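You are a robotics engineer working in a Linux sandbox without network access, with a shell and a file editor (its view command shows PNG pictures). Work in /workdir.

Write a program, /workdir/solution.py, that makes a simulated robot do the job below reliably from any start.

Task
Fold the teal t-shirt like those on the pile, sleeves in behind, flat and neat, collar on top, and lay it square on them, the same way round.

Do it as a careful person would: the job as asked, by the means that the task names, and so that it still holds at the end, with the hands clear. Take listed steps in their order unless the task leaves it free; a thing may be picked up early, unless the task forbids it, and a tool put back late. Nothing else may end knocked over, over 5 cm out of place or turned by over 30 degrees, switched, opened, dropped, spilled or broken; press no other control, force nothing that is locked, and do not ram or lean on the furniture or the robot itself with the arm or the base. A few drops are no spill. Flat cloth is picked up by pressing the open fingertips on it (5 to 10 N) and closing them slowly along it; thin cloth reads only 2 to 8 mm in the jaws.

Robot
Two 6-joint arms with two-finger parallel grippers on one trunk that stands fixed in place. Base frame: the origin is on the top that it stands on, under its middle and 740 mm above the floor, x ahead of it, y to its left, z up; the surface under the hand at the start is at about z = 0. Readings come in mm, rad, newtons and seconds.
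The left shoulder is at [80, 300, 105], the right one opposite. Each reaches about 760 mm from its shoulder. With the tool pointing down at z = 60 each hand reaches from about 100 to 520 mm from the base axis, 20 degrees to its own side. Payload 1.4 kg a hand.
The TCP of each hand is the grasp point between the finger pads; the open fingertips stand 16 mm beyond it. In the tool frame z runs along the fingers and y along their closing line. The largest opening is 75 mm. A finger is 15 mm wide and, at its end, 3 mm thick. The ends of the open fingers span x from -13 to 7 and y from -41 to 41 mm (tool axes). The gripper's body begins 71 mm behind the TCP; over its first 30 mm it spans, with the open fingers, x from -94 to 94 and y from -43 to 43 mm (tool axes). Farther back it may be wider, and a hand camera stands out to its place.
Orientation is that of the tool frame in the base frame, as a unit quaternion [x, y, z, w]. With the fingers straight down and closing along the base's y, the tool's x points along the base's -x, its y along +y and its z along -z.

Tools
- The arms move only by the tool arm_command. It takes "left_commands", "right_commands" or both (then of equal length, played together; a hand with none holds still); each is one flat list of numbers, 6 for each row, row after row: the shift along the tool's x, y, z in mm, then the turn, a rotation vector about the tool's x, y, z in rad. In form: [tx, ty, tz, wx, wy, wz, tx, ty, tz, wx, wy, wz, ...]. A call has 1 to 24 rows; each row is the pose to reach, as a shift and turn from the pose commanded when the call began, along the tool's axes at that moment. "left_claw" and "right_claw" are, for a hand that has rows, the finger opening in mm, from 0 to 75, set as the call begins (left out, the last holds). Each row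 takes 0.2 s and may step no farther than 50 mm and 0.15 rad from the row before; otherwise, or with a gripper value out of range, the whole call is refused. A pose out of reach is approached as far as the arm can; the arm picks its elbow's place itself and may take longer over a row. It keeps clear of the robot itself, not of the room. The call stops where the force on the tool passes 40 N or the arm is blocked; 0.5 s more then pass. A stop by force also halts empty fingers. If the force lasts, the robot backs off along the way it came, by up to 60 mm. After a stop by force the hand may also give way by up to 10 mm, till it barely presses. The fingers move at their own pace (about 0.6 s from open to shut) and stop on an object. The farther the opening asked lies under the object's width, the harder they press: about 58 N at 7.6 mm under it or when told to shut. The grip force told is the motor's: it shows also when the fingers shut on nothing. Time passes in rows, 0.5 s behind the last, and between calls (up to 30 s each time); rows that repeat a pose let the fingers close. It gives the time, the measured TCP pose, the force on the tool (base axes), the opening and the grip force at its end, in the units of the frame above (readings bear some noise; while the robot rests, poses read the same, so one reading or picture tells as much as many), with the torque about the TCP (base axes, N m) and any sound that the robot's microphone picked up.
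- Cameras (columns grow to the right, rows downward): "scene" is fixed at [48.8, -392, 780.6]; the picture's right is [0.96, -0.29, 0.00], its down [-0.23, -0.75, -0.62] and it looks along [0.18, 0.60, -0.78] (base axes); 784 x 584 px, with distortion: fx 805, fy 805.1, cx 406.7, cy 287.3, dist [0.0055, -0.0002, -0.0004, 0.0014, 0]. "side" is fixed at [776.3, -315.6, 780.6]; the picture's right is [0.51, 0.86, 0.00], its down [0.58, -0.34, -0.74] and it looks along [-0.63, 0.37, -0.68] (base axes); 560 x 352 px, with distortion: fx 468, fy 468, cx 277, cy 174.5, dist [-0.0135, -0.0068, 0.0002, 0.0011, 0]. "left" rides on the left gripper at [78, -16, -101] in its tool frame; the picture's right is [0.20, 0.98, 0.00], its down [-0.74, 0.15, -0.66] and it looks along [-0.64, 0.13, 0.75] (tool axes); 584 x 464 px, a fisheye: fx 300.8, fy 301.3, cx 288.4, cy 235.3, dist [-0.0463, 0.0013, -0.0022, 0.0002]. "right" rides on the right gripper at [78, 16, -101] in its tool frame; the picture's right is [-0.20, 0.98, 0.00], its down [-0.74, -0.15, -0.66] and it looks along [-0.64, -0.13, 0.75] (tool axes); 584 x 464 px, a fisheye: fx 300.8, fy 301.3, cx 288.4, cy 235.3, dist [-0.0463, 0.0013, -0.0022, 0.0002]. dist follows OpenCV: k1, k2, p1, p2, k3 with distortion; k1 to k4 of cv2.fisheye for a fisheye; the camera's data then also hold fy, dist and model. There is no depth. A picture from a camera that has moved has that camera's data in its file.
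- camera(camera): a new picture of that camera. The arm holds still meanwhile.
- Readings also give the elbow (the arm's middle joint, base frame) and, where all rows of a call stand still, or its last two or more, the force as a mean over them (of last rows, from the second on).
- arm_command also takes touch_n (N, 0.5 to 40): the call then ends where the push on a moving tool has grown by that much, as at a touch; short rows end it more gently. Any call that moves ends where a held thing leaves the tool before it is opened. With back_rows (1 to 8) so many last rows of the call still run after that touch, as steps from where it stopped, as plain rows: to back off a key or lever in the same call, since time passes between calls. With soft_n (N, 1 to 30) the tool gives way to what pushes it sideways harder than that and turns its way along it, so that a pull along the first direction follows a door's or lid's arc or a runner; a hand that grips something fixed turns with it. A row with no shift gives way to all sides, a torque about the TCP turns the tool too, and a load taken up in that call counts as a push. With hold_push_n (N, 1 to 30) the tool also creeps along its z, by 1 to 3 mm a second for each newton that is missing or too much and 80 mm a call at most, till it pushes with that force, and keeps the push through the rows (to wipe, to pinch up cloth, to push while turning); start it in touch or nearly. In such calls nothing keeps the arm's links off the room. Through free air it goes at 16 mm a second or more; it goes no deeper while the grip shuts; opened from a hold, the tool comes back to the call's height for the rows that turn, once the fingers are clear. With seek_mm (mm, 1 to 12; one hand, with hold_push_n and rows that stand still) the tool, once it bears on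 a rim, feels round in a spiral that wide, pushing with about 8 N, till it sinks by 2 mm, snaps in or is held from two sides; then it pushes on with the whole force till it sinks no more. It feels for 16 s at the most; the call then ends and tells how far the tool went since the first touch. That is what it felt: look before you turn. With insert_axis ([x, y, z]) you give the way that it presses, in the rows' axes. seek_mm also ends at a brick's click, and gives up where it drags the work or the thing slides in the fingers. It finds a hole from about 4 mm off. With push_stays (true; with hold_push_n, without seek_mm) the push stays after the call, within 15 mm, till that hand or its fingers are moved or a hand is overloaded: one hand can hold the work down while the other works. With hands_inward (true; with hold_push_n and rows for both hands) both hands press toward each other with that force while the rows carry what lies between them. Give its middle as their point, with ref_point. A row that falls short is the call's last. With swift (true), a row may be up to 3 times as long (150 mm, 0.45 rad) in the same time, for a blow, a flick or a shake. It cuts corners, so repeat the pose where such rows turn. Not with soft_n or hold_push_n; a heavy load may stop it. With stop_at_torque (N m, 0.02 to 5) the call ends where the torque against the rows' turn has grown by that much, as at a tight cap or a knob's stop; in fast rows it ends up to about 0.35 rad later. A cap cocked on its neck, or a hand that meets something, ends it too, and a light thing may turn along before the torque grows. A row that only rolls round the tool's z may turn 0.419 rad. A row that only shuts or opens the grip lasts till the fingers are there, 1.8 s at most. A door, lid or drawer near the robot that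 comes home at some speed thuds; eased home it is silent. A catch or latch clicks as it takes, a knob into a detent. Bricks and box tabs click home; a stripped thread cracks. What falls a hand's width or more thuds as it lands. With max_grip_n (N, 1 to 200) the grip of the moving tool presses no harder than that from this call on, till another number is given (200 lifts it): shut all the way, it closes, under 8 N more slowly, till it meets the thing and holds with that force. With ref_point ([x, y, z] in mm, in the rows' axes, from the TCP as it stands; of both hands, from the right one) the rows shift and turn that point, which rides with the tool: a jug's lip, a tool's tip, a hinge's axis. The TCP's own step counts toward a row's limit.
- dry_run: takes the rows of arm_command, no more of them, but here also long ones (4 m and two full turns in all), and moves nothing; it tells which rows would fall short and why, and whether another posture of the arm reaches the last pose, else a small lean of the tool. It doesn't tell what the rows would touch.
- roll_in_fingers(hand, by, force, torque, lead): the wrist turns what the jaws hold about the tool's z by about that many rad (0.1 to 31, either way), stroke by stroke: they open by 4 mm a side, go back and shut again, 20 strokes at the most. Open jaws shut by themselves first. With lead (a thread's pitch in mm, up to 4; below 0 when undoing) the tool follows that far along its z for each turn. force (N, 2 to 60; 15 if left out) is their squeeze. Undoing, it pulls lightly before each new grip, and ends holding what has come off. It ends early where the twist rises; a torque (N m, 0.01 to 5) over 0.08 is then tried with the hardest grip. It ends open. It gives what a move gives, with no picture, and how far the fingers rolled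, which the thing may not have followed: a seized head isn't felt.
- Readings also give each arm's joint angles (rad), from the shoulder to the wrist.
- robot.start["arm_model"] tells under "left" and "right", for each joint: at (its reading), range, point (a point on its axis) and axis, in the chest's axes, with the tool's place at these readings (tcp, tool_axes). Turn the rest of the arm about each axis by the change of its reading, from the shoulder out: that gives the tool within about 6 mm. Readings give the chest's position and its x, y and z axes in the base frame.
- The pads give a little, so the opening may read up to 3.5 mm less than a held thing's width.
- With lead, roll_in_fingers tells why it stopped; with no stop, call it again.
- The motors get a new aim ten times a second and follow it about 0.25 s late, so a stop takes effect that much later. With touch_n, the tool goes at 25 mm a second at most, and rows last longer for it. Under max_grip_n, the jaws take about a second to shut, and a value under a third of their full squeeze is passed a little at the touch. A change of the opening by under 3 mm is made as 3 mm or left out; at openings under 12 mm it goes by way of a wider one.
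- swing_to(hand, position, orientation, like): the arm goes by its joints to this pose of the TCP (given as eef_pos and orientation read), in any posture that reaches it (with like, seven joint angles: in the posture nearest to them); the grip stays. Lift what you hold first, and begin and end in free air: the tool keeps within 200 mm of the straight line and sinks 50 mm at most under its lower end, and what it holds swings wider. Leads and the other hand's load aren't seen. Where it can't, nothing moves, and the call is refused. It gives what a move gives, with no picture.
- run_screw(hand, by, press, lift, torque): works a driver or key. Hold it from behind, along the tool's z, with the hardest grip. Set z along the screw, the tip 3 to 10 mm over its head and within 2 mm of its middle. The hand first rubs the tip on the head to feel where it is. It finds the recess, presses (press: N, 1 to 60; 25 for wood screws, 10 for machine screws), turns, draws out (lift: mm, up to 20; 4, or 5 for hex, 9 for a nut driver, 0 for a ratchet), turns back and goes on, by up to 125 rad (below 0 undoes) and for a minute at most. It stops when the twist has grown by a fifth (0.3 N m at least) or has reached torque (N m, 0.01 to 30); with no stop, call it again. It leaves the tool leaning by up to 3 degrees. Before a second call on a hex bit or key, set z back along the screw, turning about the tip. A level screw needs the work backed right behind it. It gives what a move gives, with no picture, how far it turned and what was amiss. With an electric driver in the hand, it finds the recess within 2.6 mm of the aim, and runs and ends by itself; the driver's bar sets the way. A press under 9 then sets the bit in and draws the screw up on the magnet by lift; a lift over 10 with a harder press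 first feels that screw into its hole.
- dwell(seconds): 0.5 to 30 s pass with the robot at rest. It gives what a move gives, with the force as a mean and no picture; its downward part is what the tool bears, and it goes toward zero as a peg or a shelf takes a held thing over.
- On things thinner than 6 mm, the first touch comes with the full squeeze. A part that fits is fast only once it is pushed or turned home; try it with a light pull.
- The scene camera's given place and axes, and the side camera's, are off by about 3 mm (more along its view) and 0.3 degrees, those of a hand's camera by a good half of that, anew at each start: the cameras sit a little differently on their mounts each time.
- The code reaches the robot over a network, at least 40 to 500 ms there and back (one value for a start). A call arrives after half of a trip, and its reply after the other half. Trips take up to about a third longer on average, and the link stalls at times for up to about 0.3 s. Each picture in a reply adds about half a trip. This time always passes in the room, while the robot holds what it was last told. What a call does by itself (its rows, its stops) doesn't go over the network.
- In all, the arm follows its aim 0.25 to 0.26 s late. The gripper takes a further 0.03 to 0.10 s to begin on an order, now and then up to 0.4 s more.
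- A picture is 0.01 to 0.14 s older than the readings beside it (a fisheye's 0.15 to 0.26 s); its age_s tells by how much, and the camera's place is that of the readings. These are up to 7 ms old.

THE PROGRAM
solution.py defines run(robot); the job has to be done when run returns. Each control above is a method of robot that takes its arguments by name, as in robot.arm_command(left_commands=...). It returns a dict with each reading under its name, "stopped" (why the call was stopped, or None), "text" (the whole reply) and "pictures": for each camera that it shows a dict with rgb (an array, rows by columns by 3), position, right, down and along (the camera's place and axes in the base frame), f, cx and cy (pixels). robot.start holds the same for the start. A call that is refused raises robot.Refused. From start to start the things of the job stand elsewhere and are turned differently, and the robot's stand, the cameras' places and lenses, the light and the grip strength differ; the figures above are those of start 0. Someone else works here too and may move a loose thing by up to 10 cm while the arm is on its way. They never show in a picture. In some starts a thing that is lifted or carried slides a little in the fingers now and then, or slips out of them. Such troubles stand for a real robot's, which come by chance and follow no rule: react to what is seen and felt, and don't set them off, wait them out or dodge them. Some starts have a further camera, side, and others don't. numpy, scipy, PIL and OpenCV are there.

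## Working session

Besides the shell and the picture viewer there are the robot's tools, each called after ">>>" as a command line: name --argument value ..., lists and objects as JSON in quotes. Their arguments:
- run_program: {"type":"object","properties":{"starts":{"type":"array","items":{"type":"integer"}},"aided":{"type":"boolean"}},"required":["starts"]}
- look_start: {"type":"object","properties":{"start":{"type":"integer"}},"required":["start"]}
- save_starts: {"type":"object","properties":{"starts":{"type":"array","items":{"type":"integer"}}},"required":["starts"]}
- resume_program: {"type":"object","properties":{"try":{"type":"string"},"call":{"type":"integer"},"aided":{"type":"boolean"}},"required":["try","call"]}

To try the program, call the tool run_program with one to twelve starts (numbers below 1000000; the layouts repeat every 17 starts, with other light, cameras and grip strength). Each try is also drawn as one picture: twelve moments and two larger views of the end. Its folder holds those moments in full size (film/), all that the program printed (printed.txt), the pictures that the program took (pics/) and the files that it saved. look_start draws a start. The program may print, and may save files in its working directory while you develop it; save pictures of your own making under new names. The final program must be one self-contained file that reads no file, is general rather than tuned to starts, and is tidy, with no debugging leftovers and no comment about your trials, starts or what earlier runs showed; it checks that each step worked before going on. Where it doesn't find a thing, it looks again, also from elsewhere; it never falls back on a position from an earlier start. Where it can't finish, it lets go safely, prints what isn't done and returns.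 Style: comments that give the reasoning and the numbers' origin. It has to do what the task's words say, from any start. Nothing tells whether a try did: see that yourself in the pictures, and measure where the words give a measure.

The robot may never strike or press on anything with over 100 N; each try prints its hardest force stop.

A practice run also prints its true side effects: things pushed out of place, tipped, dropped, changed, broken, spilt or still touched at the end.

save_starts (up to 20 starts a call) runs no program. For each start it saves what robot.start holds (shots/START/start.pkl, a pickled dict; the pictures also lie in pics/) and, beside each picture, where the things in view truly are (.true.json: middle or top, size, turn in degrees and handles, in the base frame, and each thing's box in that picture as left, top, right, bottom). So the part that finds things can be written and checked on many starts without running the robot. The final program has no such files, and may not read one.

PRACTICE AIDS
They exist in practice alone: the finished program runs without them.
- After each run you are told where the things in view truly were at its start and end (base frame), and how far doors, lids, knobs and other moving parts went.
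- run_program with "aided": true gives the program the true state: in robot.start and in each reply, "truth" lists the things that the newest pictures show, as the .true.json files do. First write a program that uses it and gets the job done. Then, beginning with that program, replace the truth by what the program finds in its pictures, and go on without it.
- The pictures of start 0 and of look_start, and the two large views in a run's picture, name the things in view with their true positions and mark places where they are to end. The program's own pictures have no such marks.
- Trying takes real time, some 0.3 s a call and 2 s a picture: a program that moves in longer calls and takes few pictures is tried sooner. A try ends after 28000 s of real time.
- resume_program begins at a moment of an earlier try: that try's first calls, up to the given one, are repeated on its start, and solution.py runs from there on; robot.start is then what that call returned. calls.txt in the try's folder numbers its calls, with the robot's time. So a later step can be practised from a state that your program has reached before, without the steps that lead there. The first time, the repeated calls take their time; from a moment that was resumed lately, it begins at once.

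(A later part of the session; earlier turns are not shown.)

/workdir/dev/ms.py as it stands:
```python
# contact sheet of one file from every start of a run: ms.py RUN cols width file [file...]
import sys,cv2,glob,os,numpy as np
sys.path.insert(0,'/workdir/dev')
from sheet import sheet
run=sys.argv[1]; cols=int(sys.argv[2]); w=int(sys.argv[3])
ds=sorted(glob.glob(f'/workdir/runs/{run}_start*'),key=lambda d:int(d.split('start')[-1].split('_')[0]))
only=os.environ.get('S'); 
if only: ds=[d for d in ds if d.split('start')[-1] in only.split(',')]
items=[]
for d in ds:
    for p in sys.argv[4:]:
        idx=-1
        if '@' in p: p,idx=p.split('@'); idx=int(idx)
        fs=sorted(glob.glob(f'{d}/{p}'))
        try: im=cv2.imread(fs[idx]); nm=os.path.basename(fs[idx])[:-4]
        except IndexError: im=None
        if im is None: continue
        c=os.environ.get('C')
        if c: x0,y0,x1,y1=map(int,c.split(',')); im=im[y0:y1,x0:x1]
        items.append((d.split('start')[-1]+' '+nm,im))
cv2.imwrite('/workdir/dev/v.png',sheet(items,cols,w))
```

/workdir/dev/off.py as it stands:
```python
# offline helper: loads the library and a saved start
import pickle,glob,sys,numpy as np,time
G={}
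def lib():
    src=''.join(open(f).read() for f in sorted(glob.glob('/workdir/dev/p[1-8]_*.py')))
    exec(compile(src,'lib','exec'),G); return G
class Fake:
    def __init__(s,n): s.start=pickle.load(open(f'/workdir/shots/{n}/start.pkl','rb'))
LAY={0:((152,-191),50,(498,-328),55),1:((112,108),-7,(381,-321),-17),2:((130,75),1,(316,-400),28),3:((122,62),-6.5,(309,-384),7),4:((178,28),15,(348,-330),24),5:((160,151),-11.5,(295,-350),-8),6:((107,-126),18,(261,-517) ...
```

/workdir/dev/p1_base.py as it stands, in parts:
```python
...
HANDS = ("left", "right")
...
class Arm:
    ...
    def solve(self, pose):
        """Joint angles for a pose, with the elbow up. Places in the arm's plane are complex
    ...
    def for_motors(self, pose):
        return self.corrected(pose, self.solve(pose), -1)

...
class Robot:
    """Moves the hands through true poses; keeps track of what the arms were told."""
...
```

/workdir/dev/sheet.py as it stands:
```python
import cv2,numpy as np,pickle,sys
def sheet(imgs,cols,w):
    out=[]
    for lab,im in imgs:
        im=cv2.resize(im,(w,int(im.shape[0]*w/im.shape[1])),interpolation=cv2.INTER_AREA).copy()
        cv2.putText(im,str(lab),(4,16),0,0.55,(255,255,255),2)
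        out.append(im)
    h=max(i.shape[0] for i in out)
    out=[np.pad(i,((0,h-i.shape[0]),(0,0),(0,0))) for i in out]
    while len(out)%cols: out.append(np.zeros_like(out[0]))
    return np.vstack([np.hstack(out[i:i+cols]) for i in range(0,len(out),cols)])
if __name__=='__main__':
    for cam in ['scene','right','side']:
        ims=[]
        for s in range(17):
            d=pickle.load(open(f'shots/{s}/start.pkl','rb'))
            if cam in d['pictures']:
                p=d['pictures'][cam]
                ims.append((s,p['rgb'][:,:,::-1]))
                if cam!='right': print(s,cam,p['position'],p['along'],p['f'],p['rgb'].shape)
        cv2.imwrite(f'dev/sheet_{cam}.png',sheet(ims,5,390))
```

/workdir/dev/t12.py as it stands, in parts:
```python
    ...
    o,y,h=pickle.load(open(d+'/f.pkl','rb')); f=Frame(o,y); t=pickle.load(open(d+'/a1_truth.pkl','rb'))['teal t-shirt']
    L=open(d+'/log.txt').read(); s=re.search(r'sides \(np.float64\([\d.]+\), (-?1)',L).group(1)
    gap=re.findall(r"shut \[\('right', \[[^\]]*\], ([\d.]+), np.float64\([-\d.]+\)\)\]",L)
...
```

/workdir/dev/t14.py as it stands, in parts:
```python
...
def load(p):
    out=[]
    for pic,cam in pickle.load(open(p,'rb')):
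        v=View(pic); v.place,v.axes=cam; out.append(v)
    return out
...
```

```bash
cd /workdir/dev && S=340,341,344,345,347,349,357,358,361,362,364,366 python3 ms.py 020 6 266 end.png; for d in ../runs/020_*; do echo ${d: -3} $(grep -E "variant|strip|cut|gave" $d/log.txt | sed 's/np.float64//g' | cut -c1-200) $(grep shut $d/log.txt | tail -1 | sed 's/np.float64//g'); grep -E "own hang[01]|tip z|own end" $d/log.txt | sed 's/open.*//' | cut -c7-; done
```

```text
340 variant 0 strip (155, -206, 51.6 deg) 63.1 89.5 91.8 shut [('right', [-0.0, 2.0, 2.0], 7.2, (9.6))]
 hang0  [[-25, 9], [-12, 3], [-4, 4], [5, -39]] z [127, 108, 104, 107] neck [39 -9] top 299.0 
ip z 278.5 lag [-0.1  1.2  0. ]
 hang1  [[-12, 18], [-1, 11], [9, 10], [13, -28]] z [132, 110, 107, 111] neck [59 -7] top 297.0 
ip z 280.1 lag [ 0.4  0.7 -0.6]
 end [498.0, -328.0] [[34, 9], [51, -2], [60, 9], [73, -40]] z [50, 48, 43, 48] neck [122  -3] top 78.0 
341 variant 0 strip (92, -8, -7.3 deg) 63.6 91.8 89.4 shut [('right', [-5.0, -0.0, -0.0], 7.2, (10.9))]
 hang0  [[-28, -7], [-2, 8], [1, 6], [23, 10]] z [119, 117, 105, 127] neck [57 18] top 303.0 
ip z 278.5 lag [-0.9  1.2  0.3]
 hang1  [[-34, -4], [-6, 10], [-5, 7], [19, 11]] z [126, 123, 110, 132] neck [47 20] top 311.0 
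ip z 281.9 lag [-0.4  0.4  0.2]
 end [381.0, -321.0] [[35, -14], [49, 6], [60, 3], [60, -10]] z [49, 51, 43, 55] neck [115   6] top 85.0 
344 variant 0 strip (201, -46, 24.7 deg) 67.9 87.3 85.3 shut [('right', [-3.0, -3.0, -1.0], 7.0, (9.6))]
 hang0  [[-20, 11], [-9, 0], [-4, 2], [28, -26]] z [111, 111, 100, 119] neck [59  3] top 296.0 
ip z 273.7 lag [-0.2  1.8 -0.1]
 hang1  [[-19, 11], [-8, 0], [-3, 1], [29, -27]] z [118, 118, 107, 126] neck [60  2] top 303.0 
ip z 278.8 lag [ 0.2  1.1 -0.4]
 end [348.0, -330.0] [[44, 6], [49, -2], [60, 0], [63, -31]] z [53, 53, 43, 60] neck [108  -2] top 81.0 
345 variant 0 cut short: None ['right hand out of reach, approached as far as the arm can: row 12 (row 12: joint 4 at its end (1 is at the shoulder); short by 4.0 mm and 0.017 rad)'] cut short: None ['right hand out of reach, approached as far as the arm can: row 13 (row 13: joint 4 at its end (1 is at the shoulder); short by 5.0 mm and 0.017 rad)'] strip (116, -19, -9.1 deg) 70.0 81.1 79.3 cut short: None ['right hand out of reach, approached as far as the arm can: row 12 (row 12: joint 4 at its end (1 is at the shoulder); short by 8.0 mm and 0.07 rad)'] shut [('right', [-1.0, -1.0, 1.0], 8.6, (8.8))]
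 hang0  [[-19, 13], [-8, 16], [-4, 17], [26, 10]] z [118, 115, 105, 121] neck [67 33] top 300.0 
ip z 278.1 lag [-0.1  1.6  0.5]
 hang1  [[-18, 12], [-7, 14], [-4, 14], [26, 6]] z [121, 117, 106, 120] neck [64 29] top 306.0 
ip z 280.0 lag [ 0.1  1.1 -0.1]
 end [295.0, -350.0] [[26, 9], [35, 8], [62, 11], [68, -4]] z [44, 44, 43, 47] neck [121  10] top 86.0 
347 variant 0 strip (245, -121, 58.7 deg) 62.2 85.5 82.7 shut [('right', [-1.0, 2.0, 5.0], 7.8, (9.6))]
 hang0  [[-20, -7], [6, 7], [19, 45], [23, -27]] z [106, 105, 115, 120] neck [ 69 -14] top 292.0 
ip z 274.9 lag [-0.   1.8  0. ]
 hang1  [[-16, -6], [10, 7], [26, 42], [28, -29]] z [114, 115, 127, 132] neck [ 74 -12] top 298.0 
ip z 280.9 lag [ 0.4  1.2 -0.8]
 end [423.0, -302.0] [[43, -3], [50, 6], [55, 51], [61, -34]] z [53, 53, 54, 59] neck [113 -11] top 85.0 
349 variant 0 cut short: None ['left hand out of reach, approached as far as the arm can: row 15 (row 15: joint 4 at its end (1 is at the shoulder); short by 4.0 mm and 0.052 rad)'] cut short: None ['left hand out of reach, approached as far as the arm can: row 14 (row 14: joint 4 at its end (1 is at the shoulder); short by 5.0 mm and 0.052 rad)'] strip (156, 3, 17.4 deg) 73.2 83.5 84.4 cut short: None ['left hand out of reach, approached as far as the arm can: row 1 (row 1: joint 4 at its end (1 is at the shoulder); short by 5.0 mm and 0.052 rad)'] cut short: None ['left hand out of reach, approached as far as the arm can: row 5 (row 5: joint 4 at its end (1 is at the shoulder); short by 3.0 mm and 0.017 rad)'] cut short: None ['left hand out of reach, approached as far as the arm can: row 6 (row 6: joint 4 at its end (1 is at the shoulder); short by 4.0 mm and 0.0 rad)'] shut [('right', [2.0, -1.0, 0.0], 7.2, (8.9))]
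 hang0  [[-9, 19], [-2, 6], [0, -13], [23, 11]] z [114, 113, 112, 127] neck [61 -1] top 300.0 
ip z 277.8 lag [-0.6  1.5  0.1]
 hang1  [[-8, 9], [-2, -3], [-1, -20], [23, 1]] z [118, 118, 117, 131] neck [ 45 -19] top 305.0 
ip z 280.8 lag [-0.3  0.8  0.1]
 end [364.0, -392.0] [[50, 25], [57, 2], [64, -18], [58, 1]] z [55, 45, 44, 57] neck [113  -4] top 85.0 
357 variant 1 strip (156, -210, 51.4 deg) 85.0 83.9 90.8 shut [('right', [-6.0, -4.0, -2.0], 4.1, (11.9))]
 hang0  [[14, 44], [-10, -33], [-5, 11], [26, -8]] z [112, 100, 118, 101] neck [ 19 -13] top 304.0 
ip z 277.9 lag [-0.5  1.6  0.2]
 hang1  [[30, 37], [-38, -20], [-57, -55], [27, -10]] z [115, 68, 43, 105] neck [22 -8] top 296.0 
ip z 278.1 lag [ 0.6  1.  -0.7]
 end [498.0, -328.0] [[61, 47], [53, -24], [43, -54], [88, -11]] z [50, 56, 43, 46] neck [124 -24] top 87.0 
358 variant 1 strip (95, -7, -6.4 deg) 83.7 88.1 91.5 shut [('right', [-9.0, -9.0, -7.0], 3.8, (8.3))]
 hang0  [[-1, 37], [-16, -8], [-5, 4], [15, -59]] z [82, 105, 114, 125] neck [ 64 -17] top 298.0 
ip z 274.5 lag [-0.4  1.7 -0.2]
 hang1  [[-2, 44], [-28, -47], [-15, -32], [3, -57]] z [89, 86, 86, 126] neck [ 56 -19] top 305.0 
ip z 280.5 lag [-0.2  0.6  0.6]
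 end [381.0, -321.0] [[81, 51], [53, -49], [83, -26], [58, -61]] z [49, 47, 43, 55] neck [119 -24] top 90.0 
361 variant 1 strip (213, -29, 23.9 deg) 92.6 80.9 82.6 shut [('right', [-7.0, -7.0, -5.0], 3.9, (8.9))]
 hang0  [[11, 24], [-63, -46], [-12, -72], [21, -7]] z [77, 64, 55, 139] neck [48 -4] top 299.0 
ip z 279.9 lag [-0.3  0.9 -0.2]
 hang1  [[14, 24], [-55, -35], [-2, -66], [23, -4]] z [78, 61, 52, 141] neck [51 -1] top 298.0 
ip z 278.8 lag [-0.3  1.3 -0.3]
 end [348.0, -330.0] [[77, 33], [43, -40], [101, -71], [42, -8]] z [45, 43, 41, 64] neck [102 -14] top 91.0 
362 variant 1 strip (136, -20, -8.3 deg) 87.2 84.1 83.8 cut short: None ['right hand out of reach, approached as far as the arm can: row 14 (row 14: joint 4 at its end (1 is at the shoulder); short by 8.0 mm and 0.07 rad)'] shut [('right', [-1.0, -3.0, -8.0], 7.1, (3.8))]
 hang0  [[16, 31], [20, -21], [-6, 15], [25, -2]] z [108, 101, 150, 148] neck [46 21] top 306.0 
ip z 277.0 lag [-0.2  1.7  0.3]
 hang1  [[17, 31], [22, -20], [-2, 13], [29, -2]] z [111, 103, 154, 151] neck [49 21] top 311.0 
ip z 281.5 lag [-0.7  1.1  0.3]
 end [295.0, -350.0] [[80, 32], [82, -41], [32, 4], [52, -12]] z [52, 51, 52, 64] neck [95  4] top 89.0 
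364 variant 1 strip (243, -108, 57.1 deg) 88.8 76.7 85.3 cut short: None ["left hand out of reach, approached as far as the arm can: row 11 (row 11: the arm would meet the robot's body; short by 10.0 mm and 0.0 rad)"] shut [('right', [-5.0, -5.0, -3.0], 4.8, (9.3))]
 hang0  [[3, 57], [-15, -3], [8, 15], [12, -31]] z [79, 101, 134, 119] neck [ 52 -40] top 304.0 
ip z 279.3 lag [-0.   1.3  0.1]
 hang1  [[13, 55], [-6, 1], [15, 14], [22, -32]] z [82, 103, 138, 123] neck [ 65 -42] top 301.0 
ip z 279.7 lag [ 0.6  1.1 -0.8]
 end [423.0, -302.0] [[63, 66], [65, 0], [52, 33], [68, -29]] z [65, 46, 55, 56] neck [105 -32] top 91.0 
366 variant 1 cut short: None ['left hand out of reach, approached as far as the arm can: row 15 (row 15: joint 4 at its end (1 is at the shoulder); short by 7.0 mm and 0.105 rad)'] cut short: None ['left hand out of reach, approached as far as the arm can: row 14 (row 14: joint 4 at its end (1 is at the shoulder); short by 10.0 mm and 0.105 rad)'] strip (177, 8, 18.6 deg) 85.4 82.1 81.4 cut short: None ['left hand out of reach, approached as far as the arm can: row 10 (row 10: joint 4 at its end (1 is at the shoulder); short by 15.0 mm and 0.122 rad)'] cut short: None ['left hand out of reach, approached as far as the arm can: row 1 (row 1: joint 4 at its end (1 is at the shoulder); short by 13.0 mm and 0.105 rad)'] cut short: None ['left hand out of reach, approached as far as the arm can: row 4 (row 4: joint 4 at its end (1 is at the shoulder); short by 3.0 mm and 0.035 rad)'] cut short: None ['left hand out of reach, approached as far as the arm can: row 5 (row 5: joint 4 at its end (1 is at the shoulder); short by 3.0 mm and 0.017 rad)'] shut [('right', [0.0, -2.0, -4.0], 5.0, (8.9))]
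 hang0  [[45, 20], [8, -17], [16, -5], [10, -50]] z [104, 106, 158, 150] neck [ 36 -34] top 305.0 
ip z 280.3 lag [-0.2  1.2 -0.2]
 hang1  [[28, 8], [3, -17], [14, -12], [7, -55]] z [103, 108, 160, 151] neck [ 35 -42] top 303.0 
ip z 281.0 lag [-0.5  0.8 -0. ]
 end [364.0, -392.0] [[79, 26], [68, -22], [31, -7], [44, -56]] z [49, 58, 56, 62] neck [ 89 -32] top 82.0 
```

View /workdir/dev/v.png

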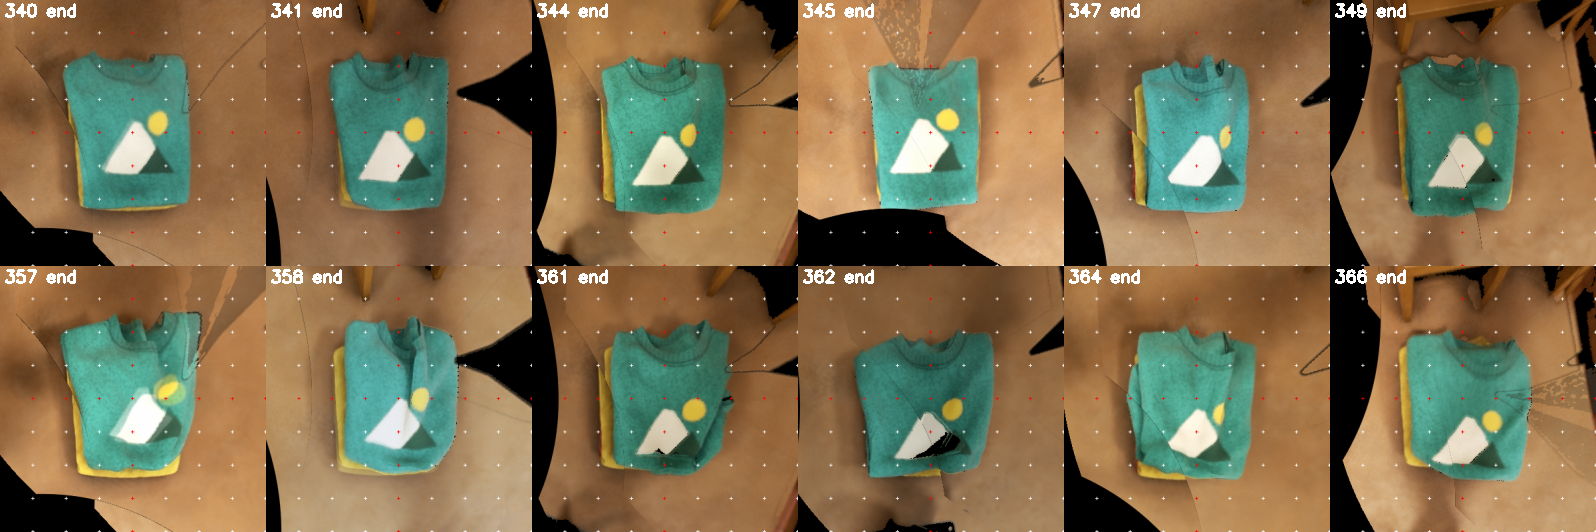

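```bash
cd /workdir/dev && S=340,341,344,345,347,349 C=50,50,350,350 python3 ms.py 020 3 520 end.png; grep -h -E "packet|RESULT" ../runs/020_start34[0-9]/log.txt
```

```text
   packet (342, -618, 61.2 deg) near 219 far 442 right -86 left 85 [-1.5 -4.6  6.8]
RESULT [ 3.8 -2.9] 6.7 170.2 95.7
   packet (63, -238, -13.2 deg) near 215 far 440 right -82 left 81 [-2.  -5.1  6.9]
RESULT [-0.4  7.9] 3.9 163.5 96.4
   packet (59, -488, 27.4 deg) near 209 far 436 right -84 left 84 [-1.9 -5.5  6.7]
RESULT [-6.3 -7.5] 3.3 168.2 102.1
   packet (-32, -314, -5.0 deg) near 216 far 434 right -79 left 79 [ 2.9 -3.4  1.5]
RESULT [0.8 7.1] 3.0 158.0 107.0
   packet (326, -616, 73.0 deg) near 211 far 431 right -82 left 95 [-0.6 -0.6  0. ]
RESULT [-3.6  8.3] -1.3 176.8 83.8
   packet (40, -342, -8.8 deg) near 207 far 434 right -80 left 95 [ 5.1 -6.1  0. ]
RESULT [-8.4  7.2] 0.2 175.2 99.8
```

View /workdir/dev/v.png

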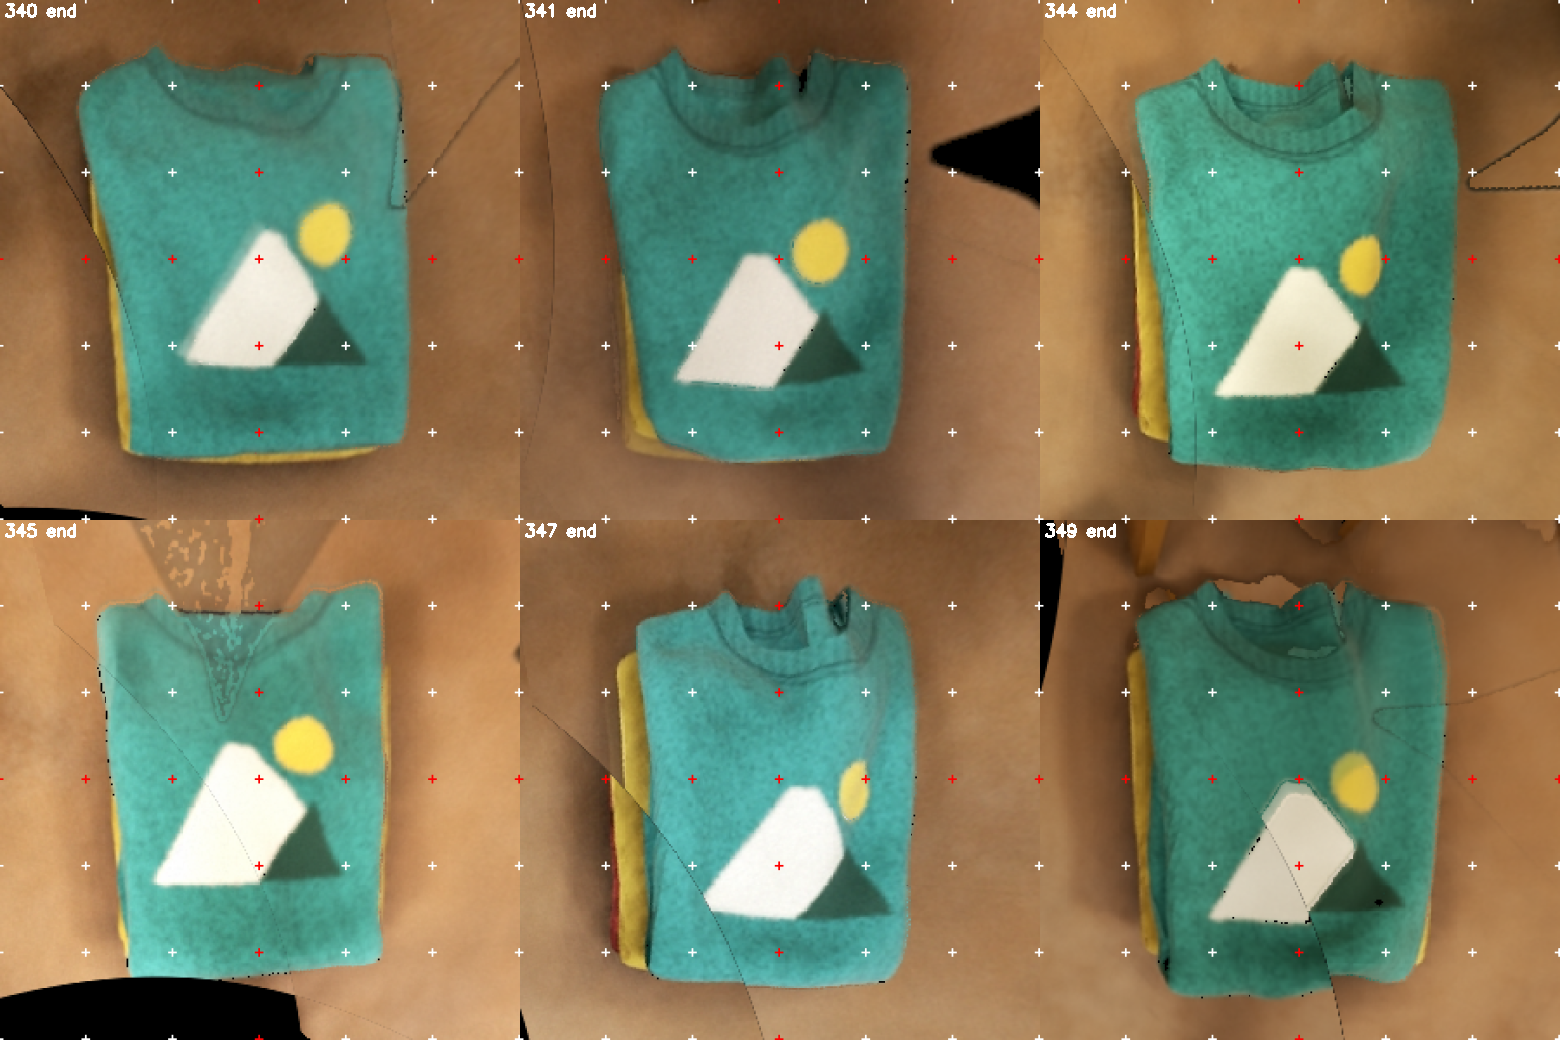

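View /workdir/runs/020_start344/film.png

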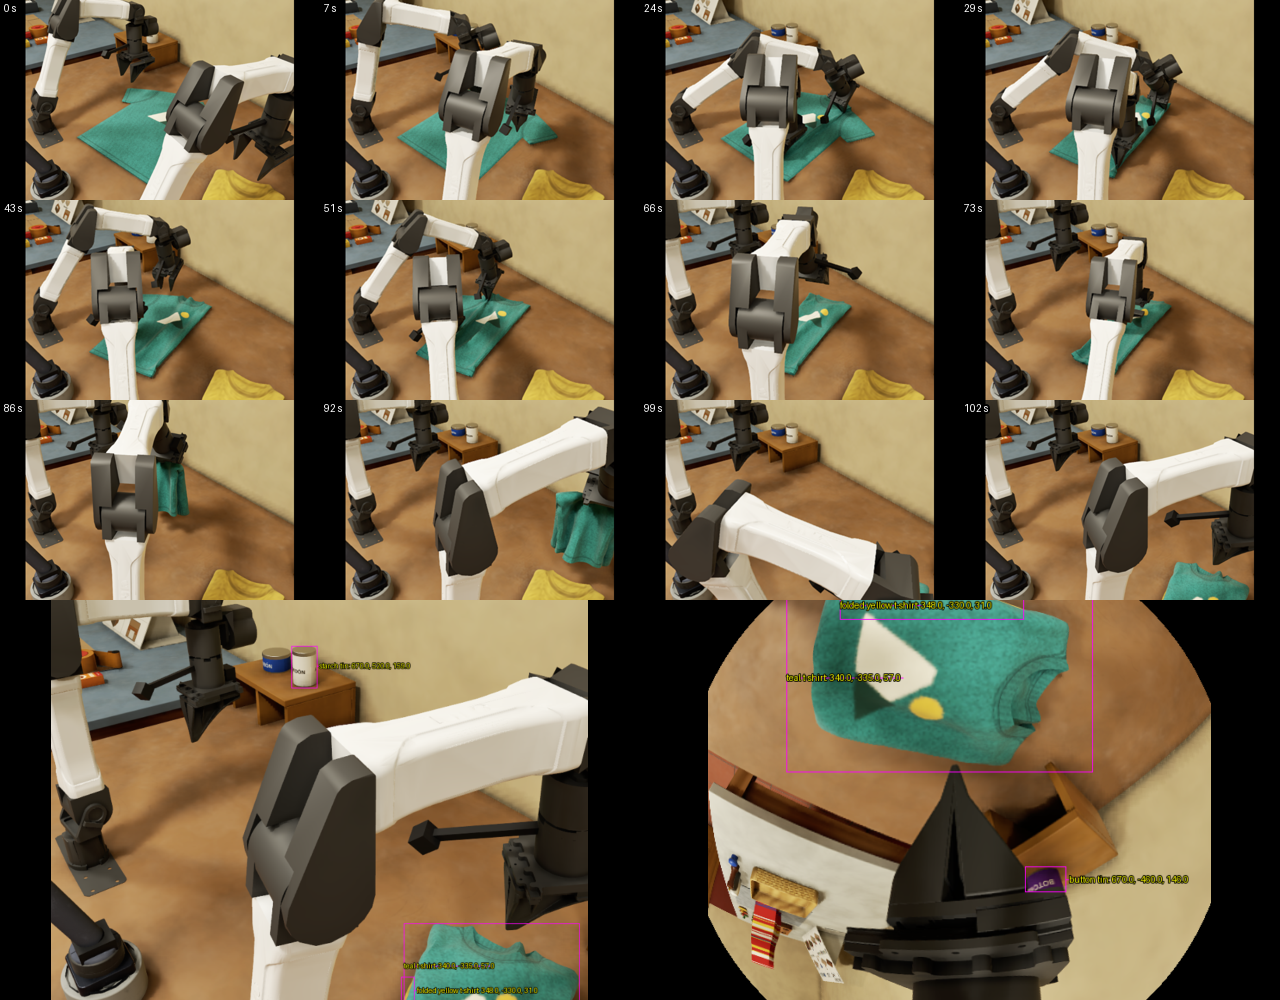

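```bash
cd /workdir/dev && cut -c1-200 ../runs/020_start366/log.txt | head -24; sed -n 1,40p ../runs/020_start366/calls.txt | cut -c1-150; python3 - <<'E'
from off import *
globals().update(lib())
bot=Robot(Fake(9)); A=bot.arms
print(np.degrees(A['left'].limits).round())
for h in HANDS: print(np.degrees(A[h].solve(A[h].for_motors(A[h].park))).round())
for r in (366,349,345):
    e=pickle.load(open(f'/workdir/runs/020_start{r}/err.pkl','rb'))
    for h in HANDS: print(r,h,np.degrees(e[h][:6]).round(1),(e[h][6:9]*1e3).round(1),e[h][9:].round())
E
```

```text
variant 1
(162, 16, 17.7 deg) 7.1
sides (np.float64(65.56996559781741), -1, (162, 16, 17.7 deg), 0, 0)
side
 plan [('right', 4, [237.0, -53.0, 3.0], 18, 0), ('left', 33, [555.0, 51.0, 3.0], 18, 36)] every row is in reach
   shut [('right', [-1.0, 0.0, 2.0], 2.9, np.float64(7.5)), ('left', [1.0, -3.0, -2.0], 3.2, np.float64(6.2))]
   down [('right', [0.0, 4.0, 1.0], 2.9), ('left', [-0.0, 1.0, 2.0], 3.2)] 22.8
cut short: None ['left hand out of reach, approached as far as the arm can: row 15 (row 15: joint 4 at its end (1 is at the shoulder); short by 7.0 mm and 0.105 rad)']
  seen (173, -3, 17.8 deg) 0.9
   own   [[-8, 162], [2, -43], [343, -1], [339, 253]] z [2, 2, 1, 1] neck [421   2] top 24.0 open 0.8
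  edge (np.float64(-75.19425373524658), np.float64(-0.004389246957024626))
side
 plan [('right', 2, [193.0, 96.0, 3.0], 17, 0), ('left', 18, [513.0, 197.0, 3.0], 17, 20)] every row is in reach
   shut [('right', [1.0, 2.0, 4.0], 4.0, np.float64(9.8)), ('left', [-1.0, -2.0, -4.0], 3.2, np.float64(6.9))]
   down [('right', [2.0, -3.0, 2.0], 3.6), ('left', [1.0, -5.0, -4.0], 3.2)] 48.7
cut short: None ['left hand out of reach, approached as far as the arm can: row 14 (row 14: joint 4 at its end (1 is at the shoulder); short by 10.0 mm and 0.105 rad)']
  strip (177, 8, 18.6 deg) 85.4 82.1 81.4
   own   [[3, 45], [0, -46], [332, -8], [348, -24]] z [2, 1, 1, 5] neck [417  -2] top 28.0 open 0.5
stage (np.float64(52.41793295489113), (215, -40, 24.0 deg))
half
 plan [('left', 19, [353.0, 124.0, 5.0], -71, 28), ('right', 19, [387.0, 21.0, 5.0], 109, 20)] every row is in reach
   shut [('left', [3.0, -0.0, -2.0], 6.5, np.float64(7.4)), ('right', [2.0, -2.0, 3.0], 7.6, np.float64(9.3))]
   own hang  [[224, 57], [237, -15], [221, 20], [260, -23]] z [53, 43, 94, 93] neck [302  -3] top 257.0 open 0.1
   down [('left', [7.0, -2.0, 4.0], 6.1), ('right', [13.0, 2.0, 3.0], 7.2)] 84.2
1 2.4 s arm_command
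2 2.5 s camera
3 2.7 s camera
4 4.8 s arm_command
5 4.8 s camera
6 5.0 s camera
7 7.1 s arm_command
8 7.2 s camera
9 7.4 s camera
10 14.9 s arm_command
11 15.1 s dry_run
12 16.9 s arm_command
13 17.9 s arm_command
14 22.8 s arm_command
15 24.0 s arm_command
16 25.2 s arm_command
17 28.6 s arm_command
18 28.7 s camera
19 32.6 s arm_command
20 32.8 s camera
21 36.5 s arm_command
22 36.7 s dry_run
23 38.5 s arm_command
24 44.2 s arm_command
25 48.7 s arm_command
26 49.7 s arm_command
27 51.0 s arm_command
28 54.2 s arm_command
29 54.3 s camera
30 58.1 s arm_command
31 58.2 s camera
32 70.5 s arm_command
33 70.7 s dry_run
34 72.5 s arm_command
35 78.1 s arm_command
36 81.0 s arm_command
37 81.1 s camera
38 81.2 s camera
39 84.2 s arm_command
40 89.8 s arm_command
[[-148.  173.]
 [ -88.  118.]
 [   2.  175.]
 [ -88.   88.]
 [   2.  178.]
 [-118.  118.]]
[-5.  2. 94. 85. 90.  0.]
[-5.  2. 94. 85. 90.  0.]
366 left [ 0.  -1.3  1.2 -4.1  0.4 -1. ] [ 1.9 -3.7  7.6] [-7. -2. -3.]
366 right [ 0.2 -1.8  1.  -1.8  1.4  0.6] [ 1.9 -2.8  8.2] [-3.  3. -1.]
349 left [-0.2 -1.6  0.9 -3.6  0.3 -1.3] [ 1.9 -3.5  7.8] [-13.  -1.  -2.]
349 right [ 0.2 -1.5  0.9 -1.5  1.3  0.6] [ 2.  -3.   8.1] [-5.  3. -1.]
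345 left [ 0.  -0.8  1.5  0.5 -0.6 -3.8] [ 2.2 -3.6  7.1] [ 9.  2. -1.]
345 right [ 0.3 -2.1  1.3 -3.3  2.1  1. ] [ 1.9 -2.6  8.1] [-12.   4.  -3.]
```

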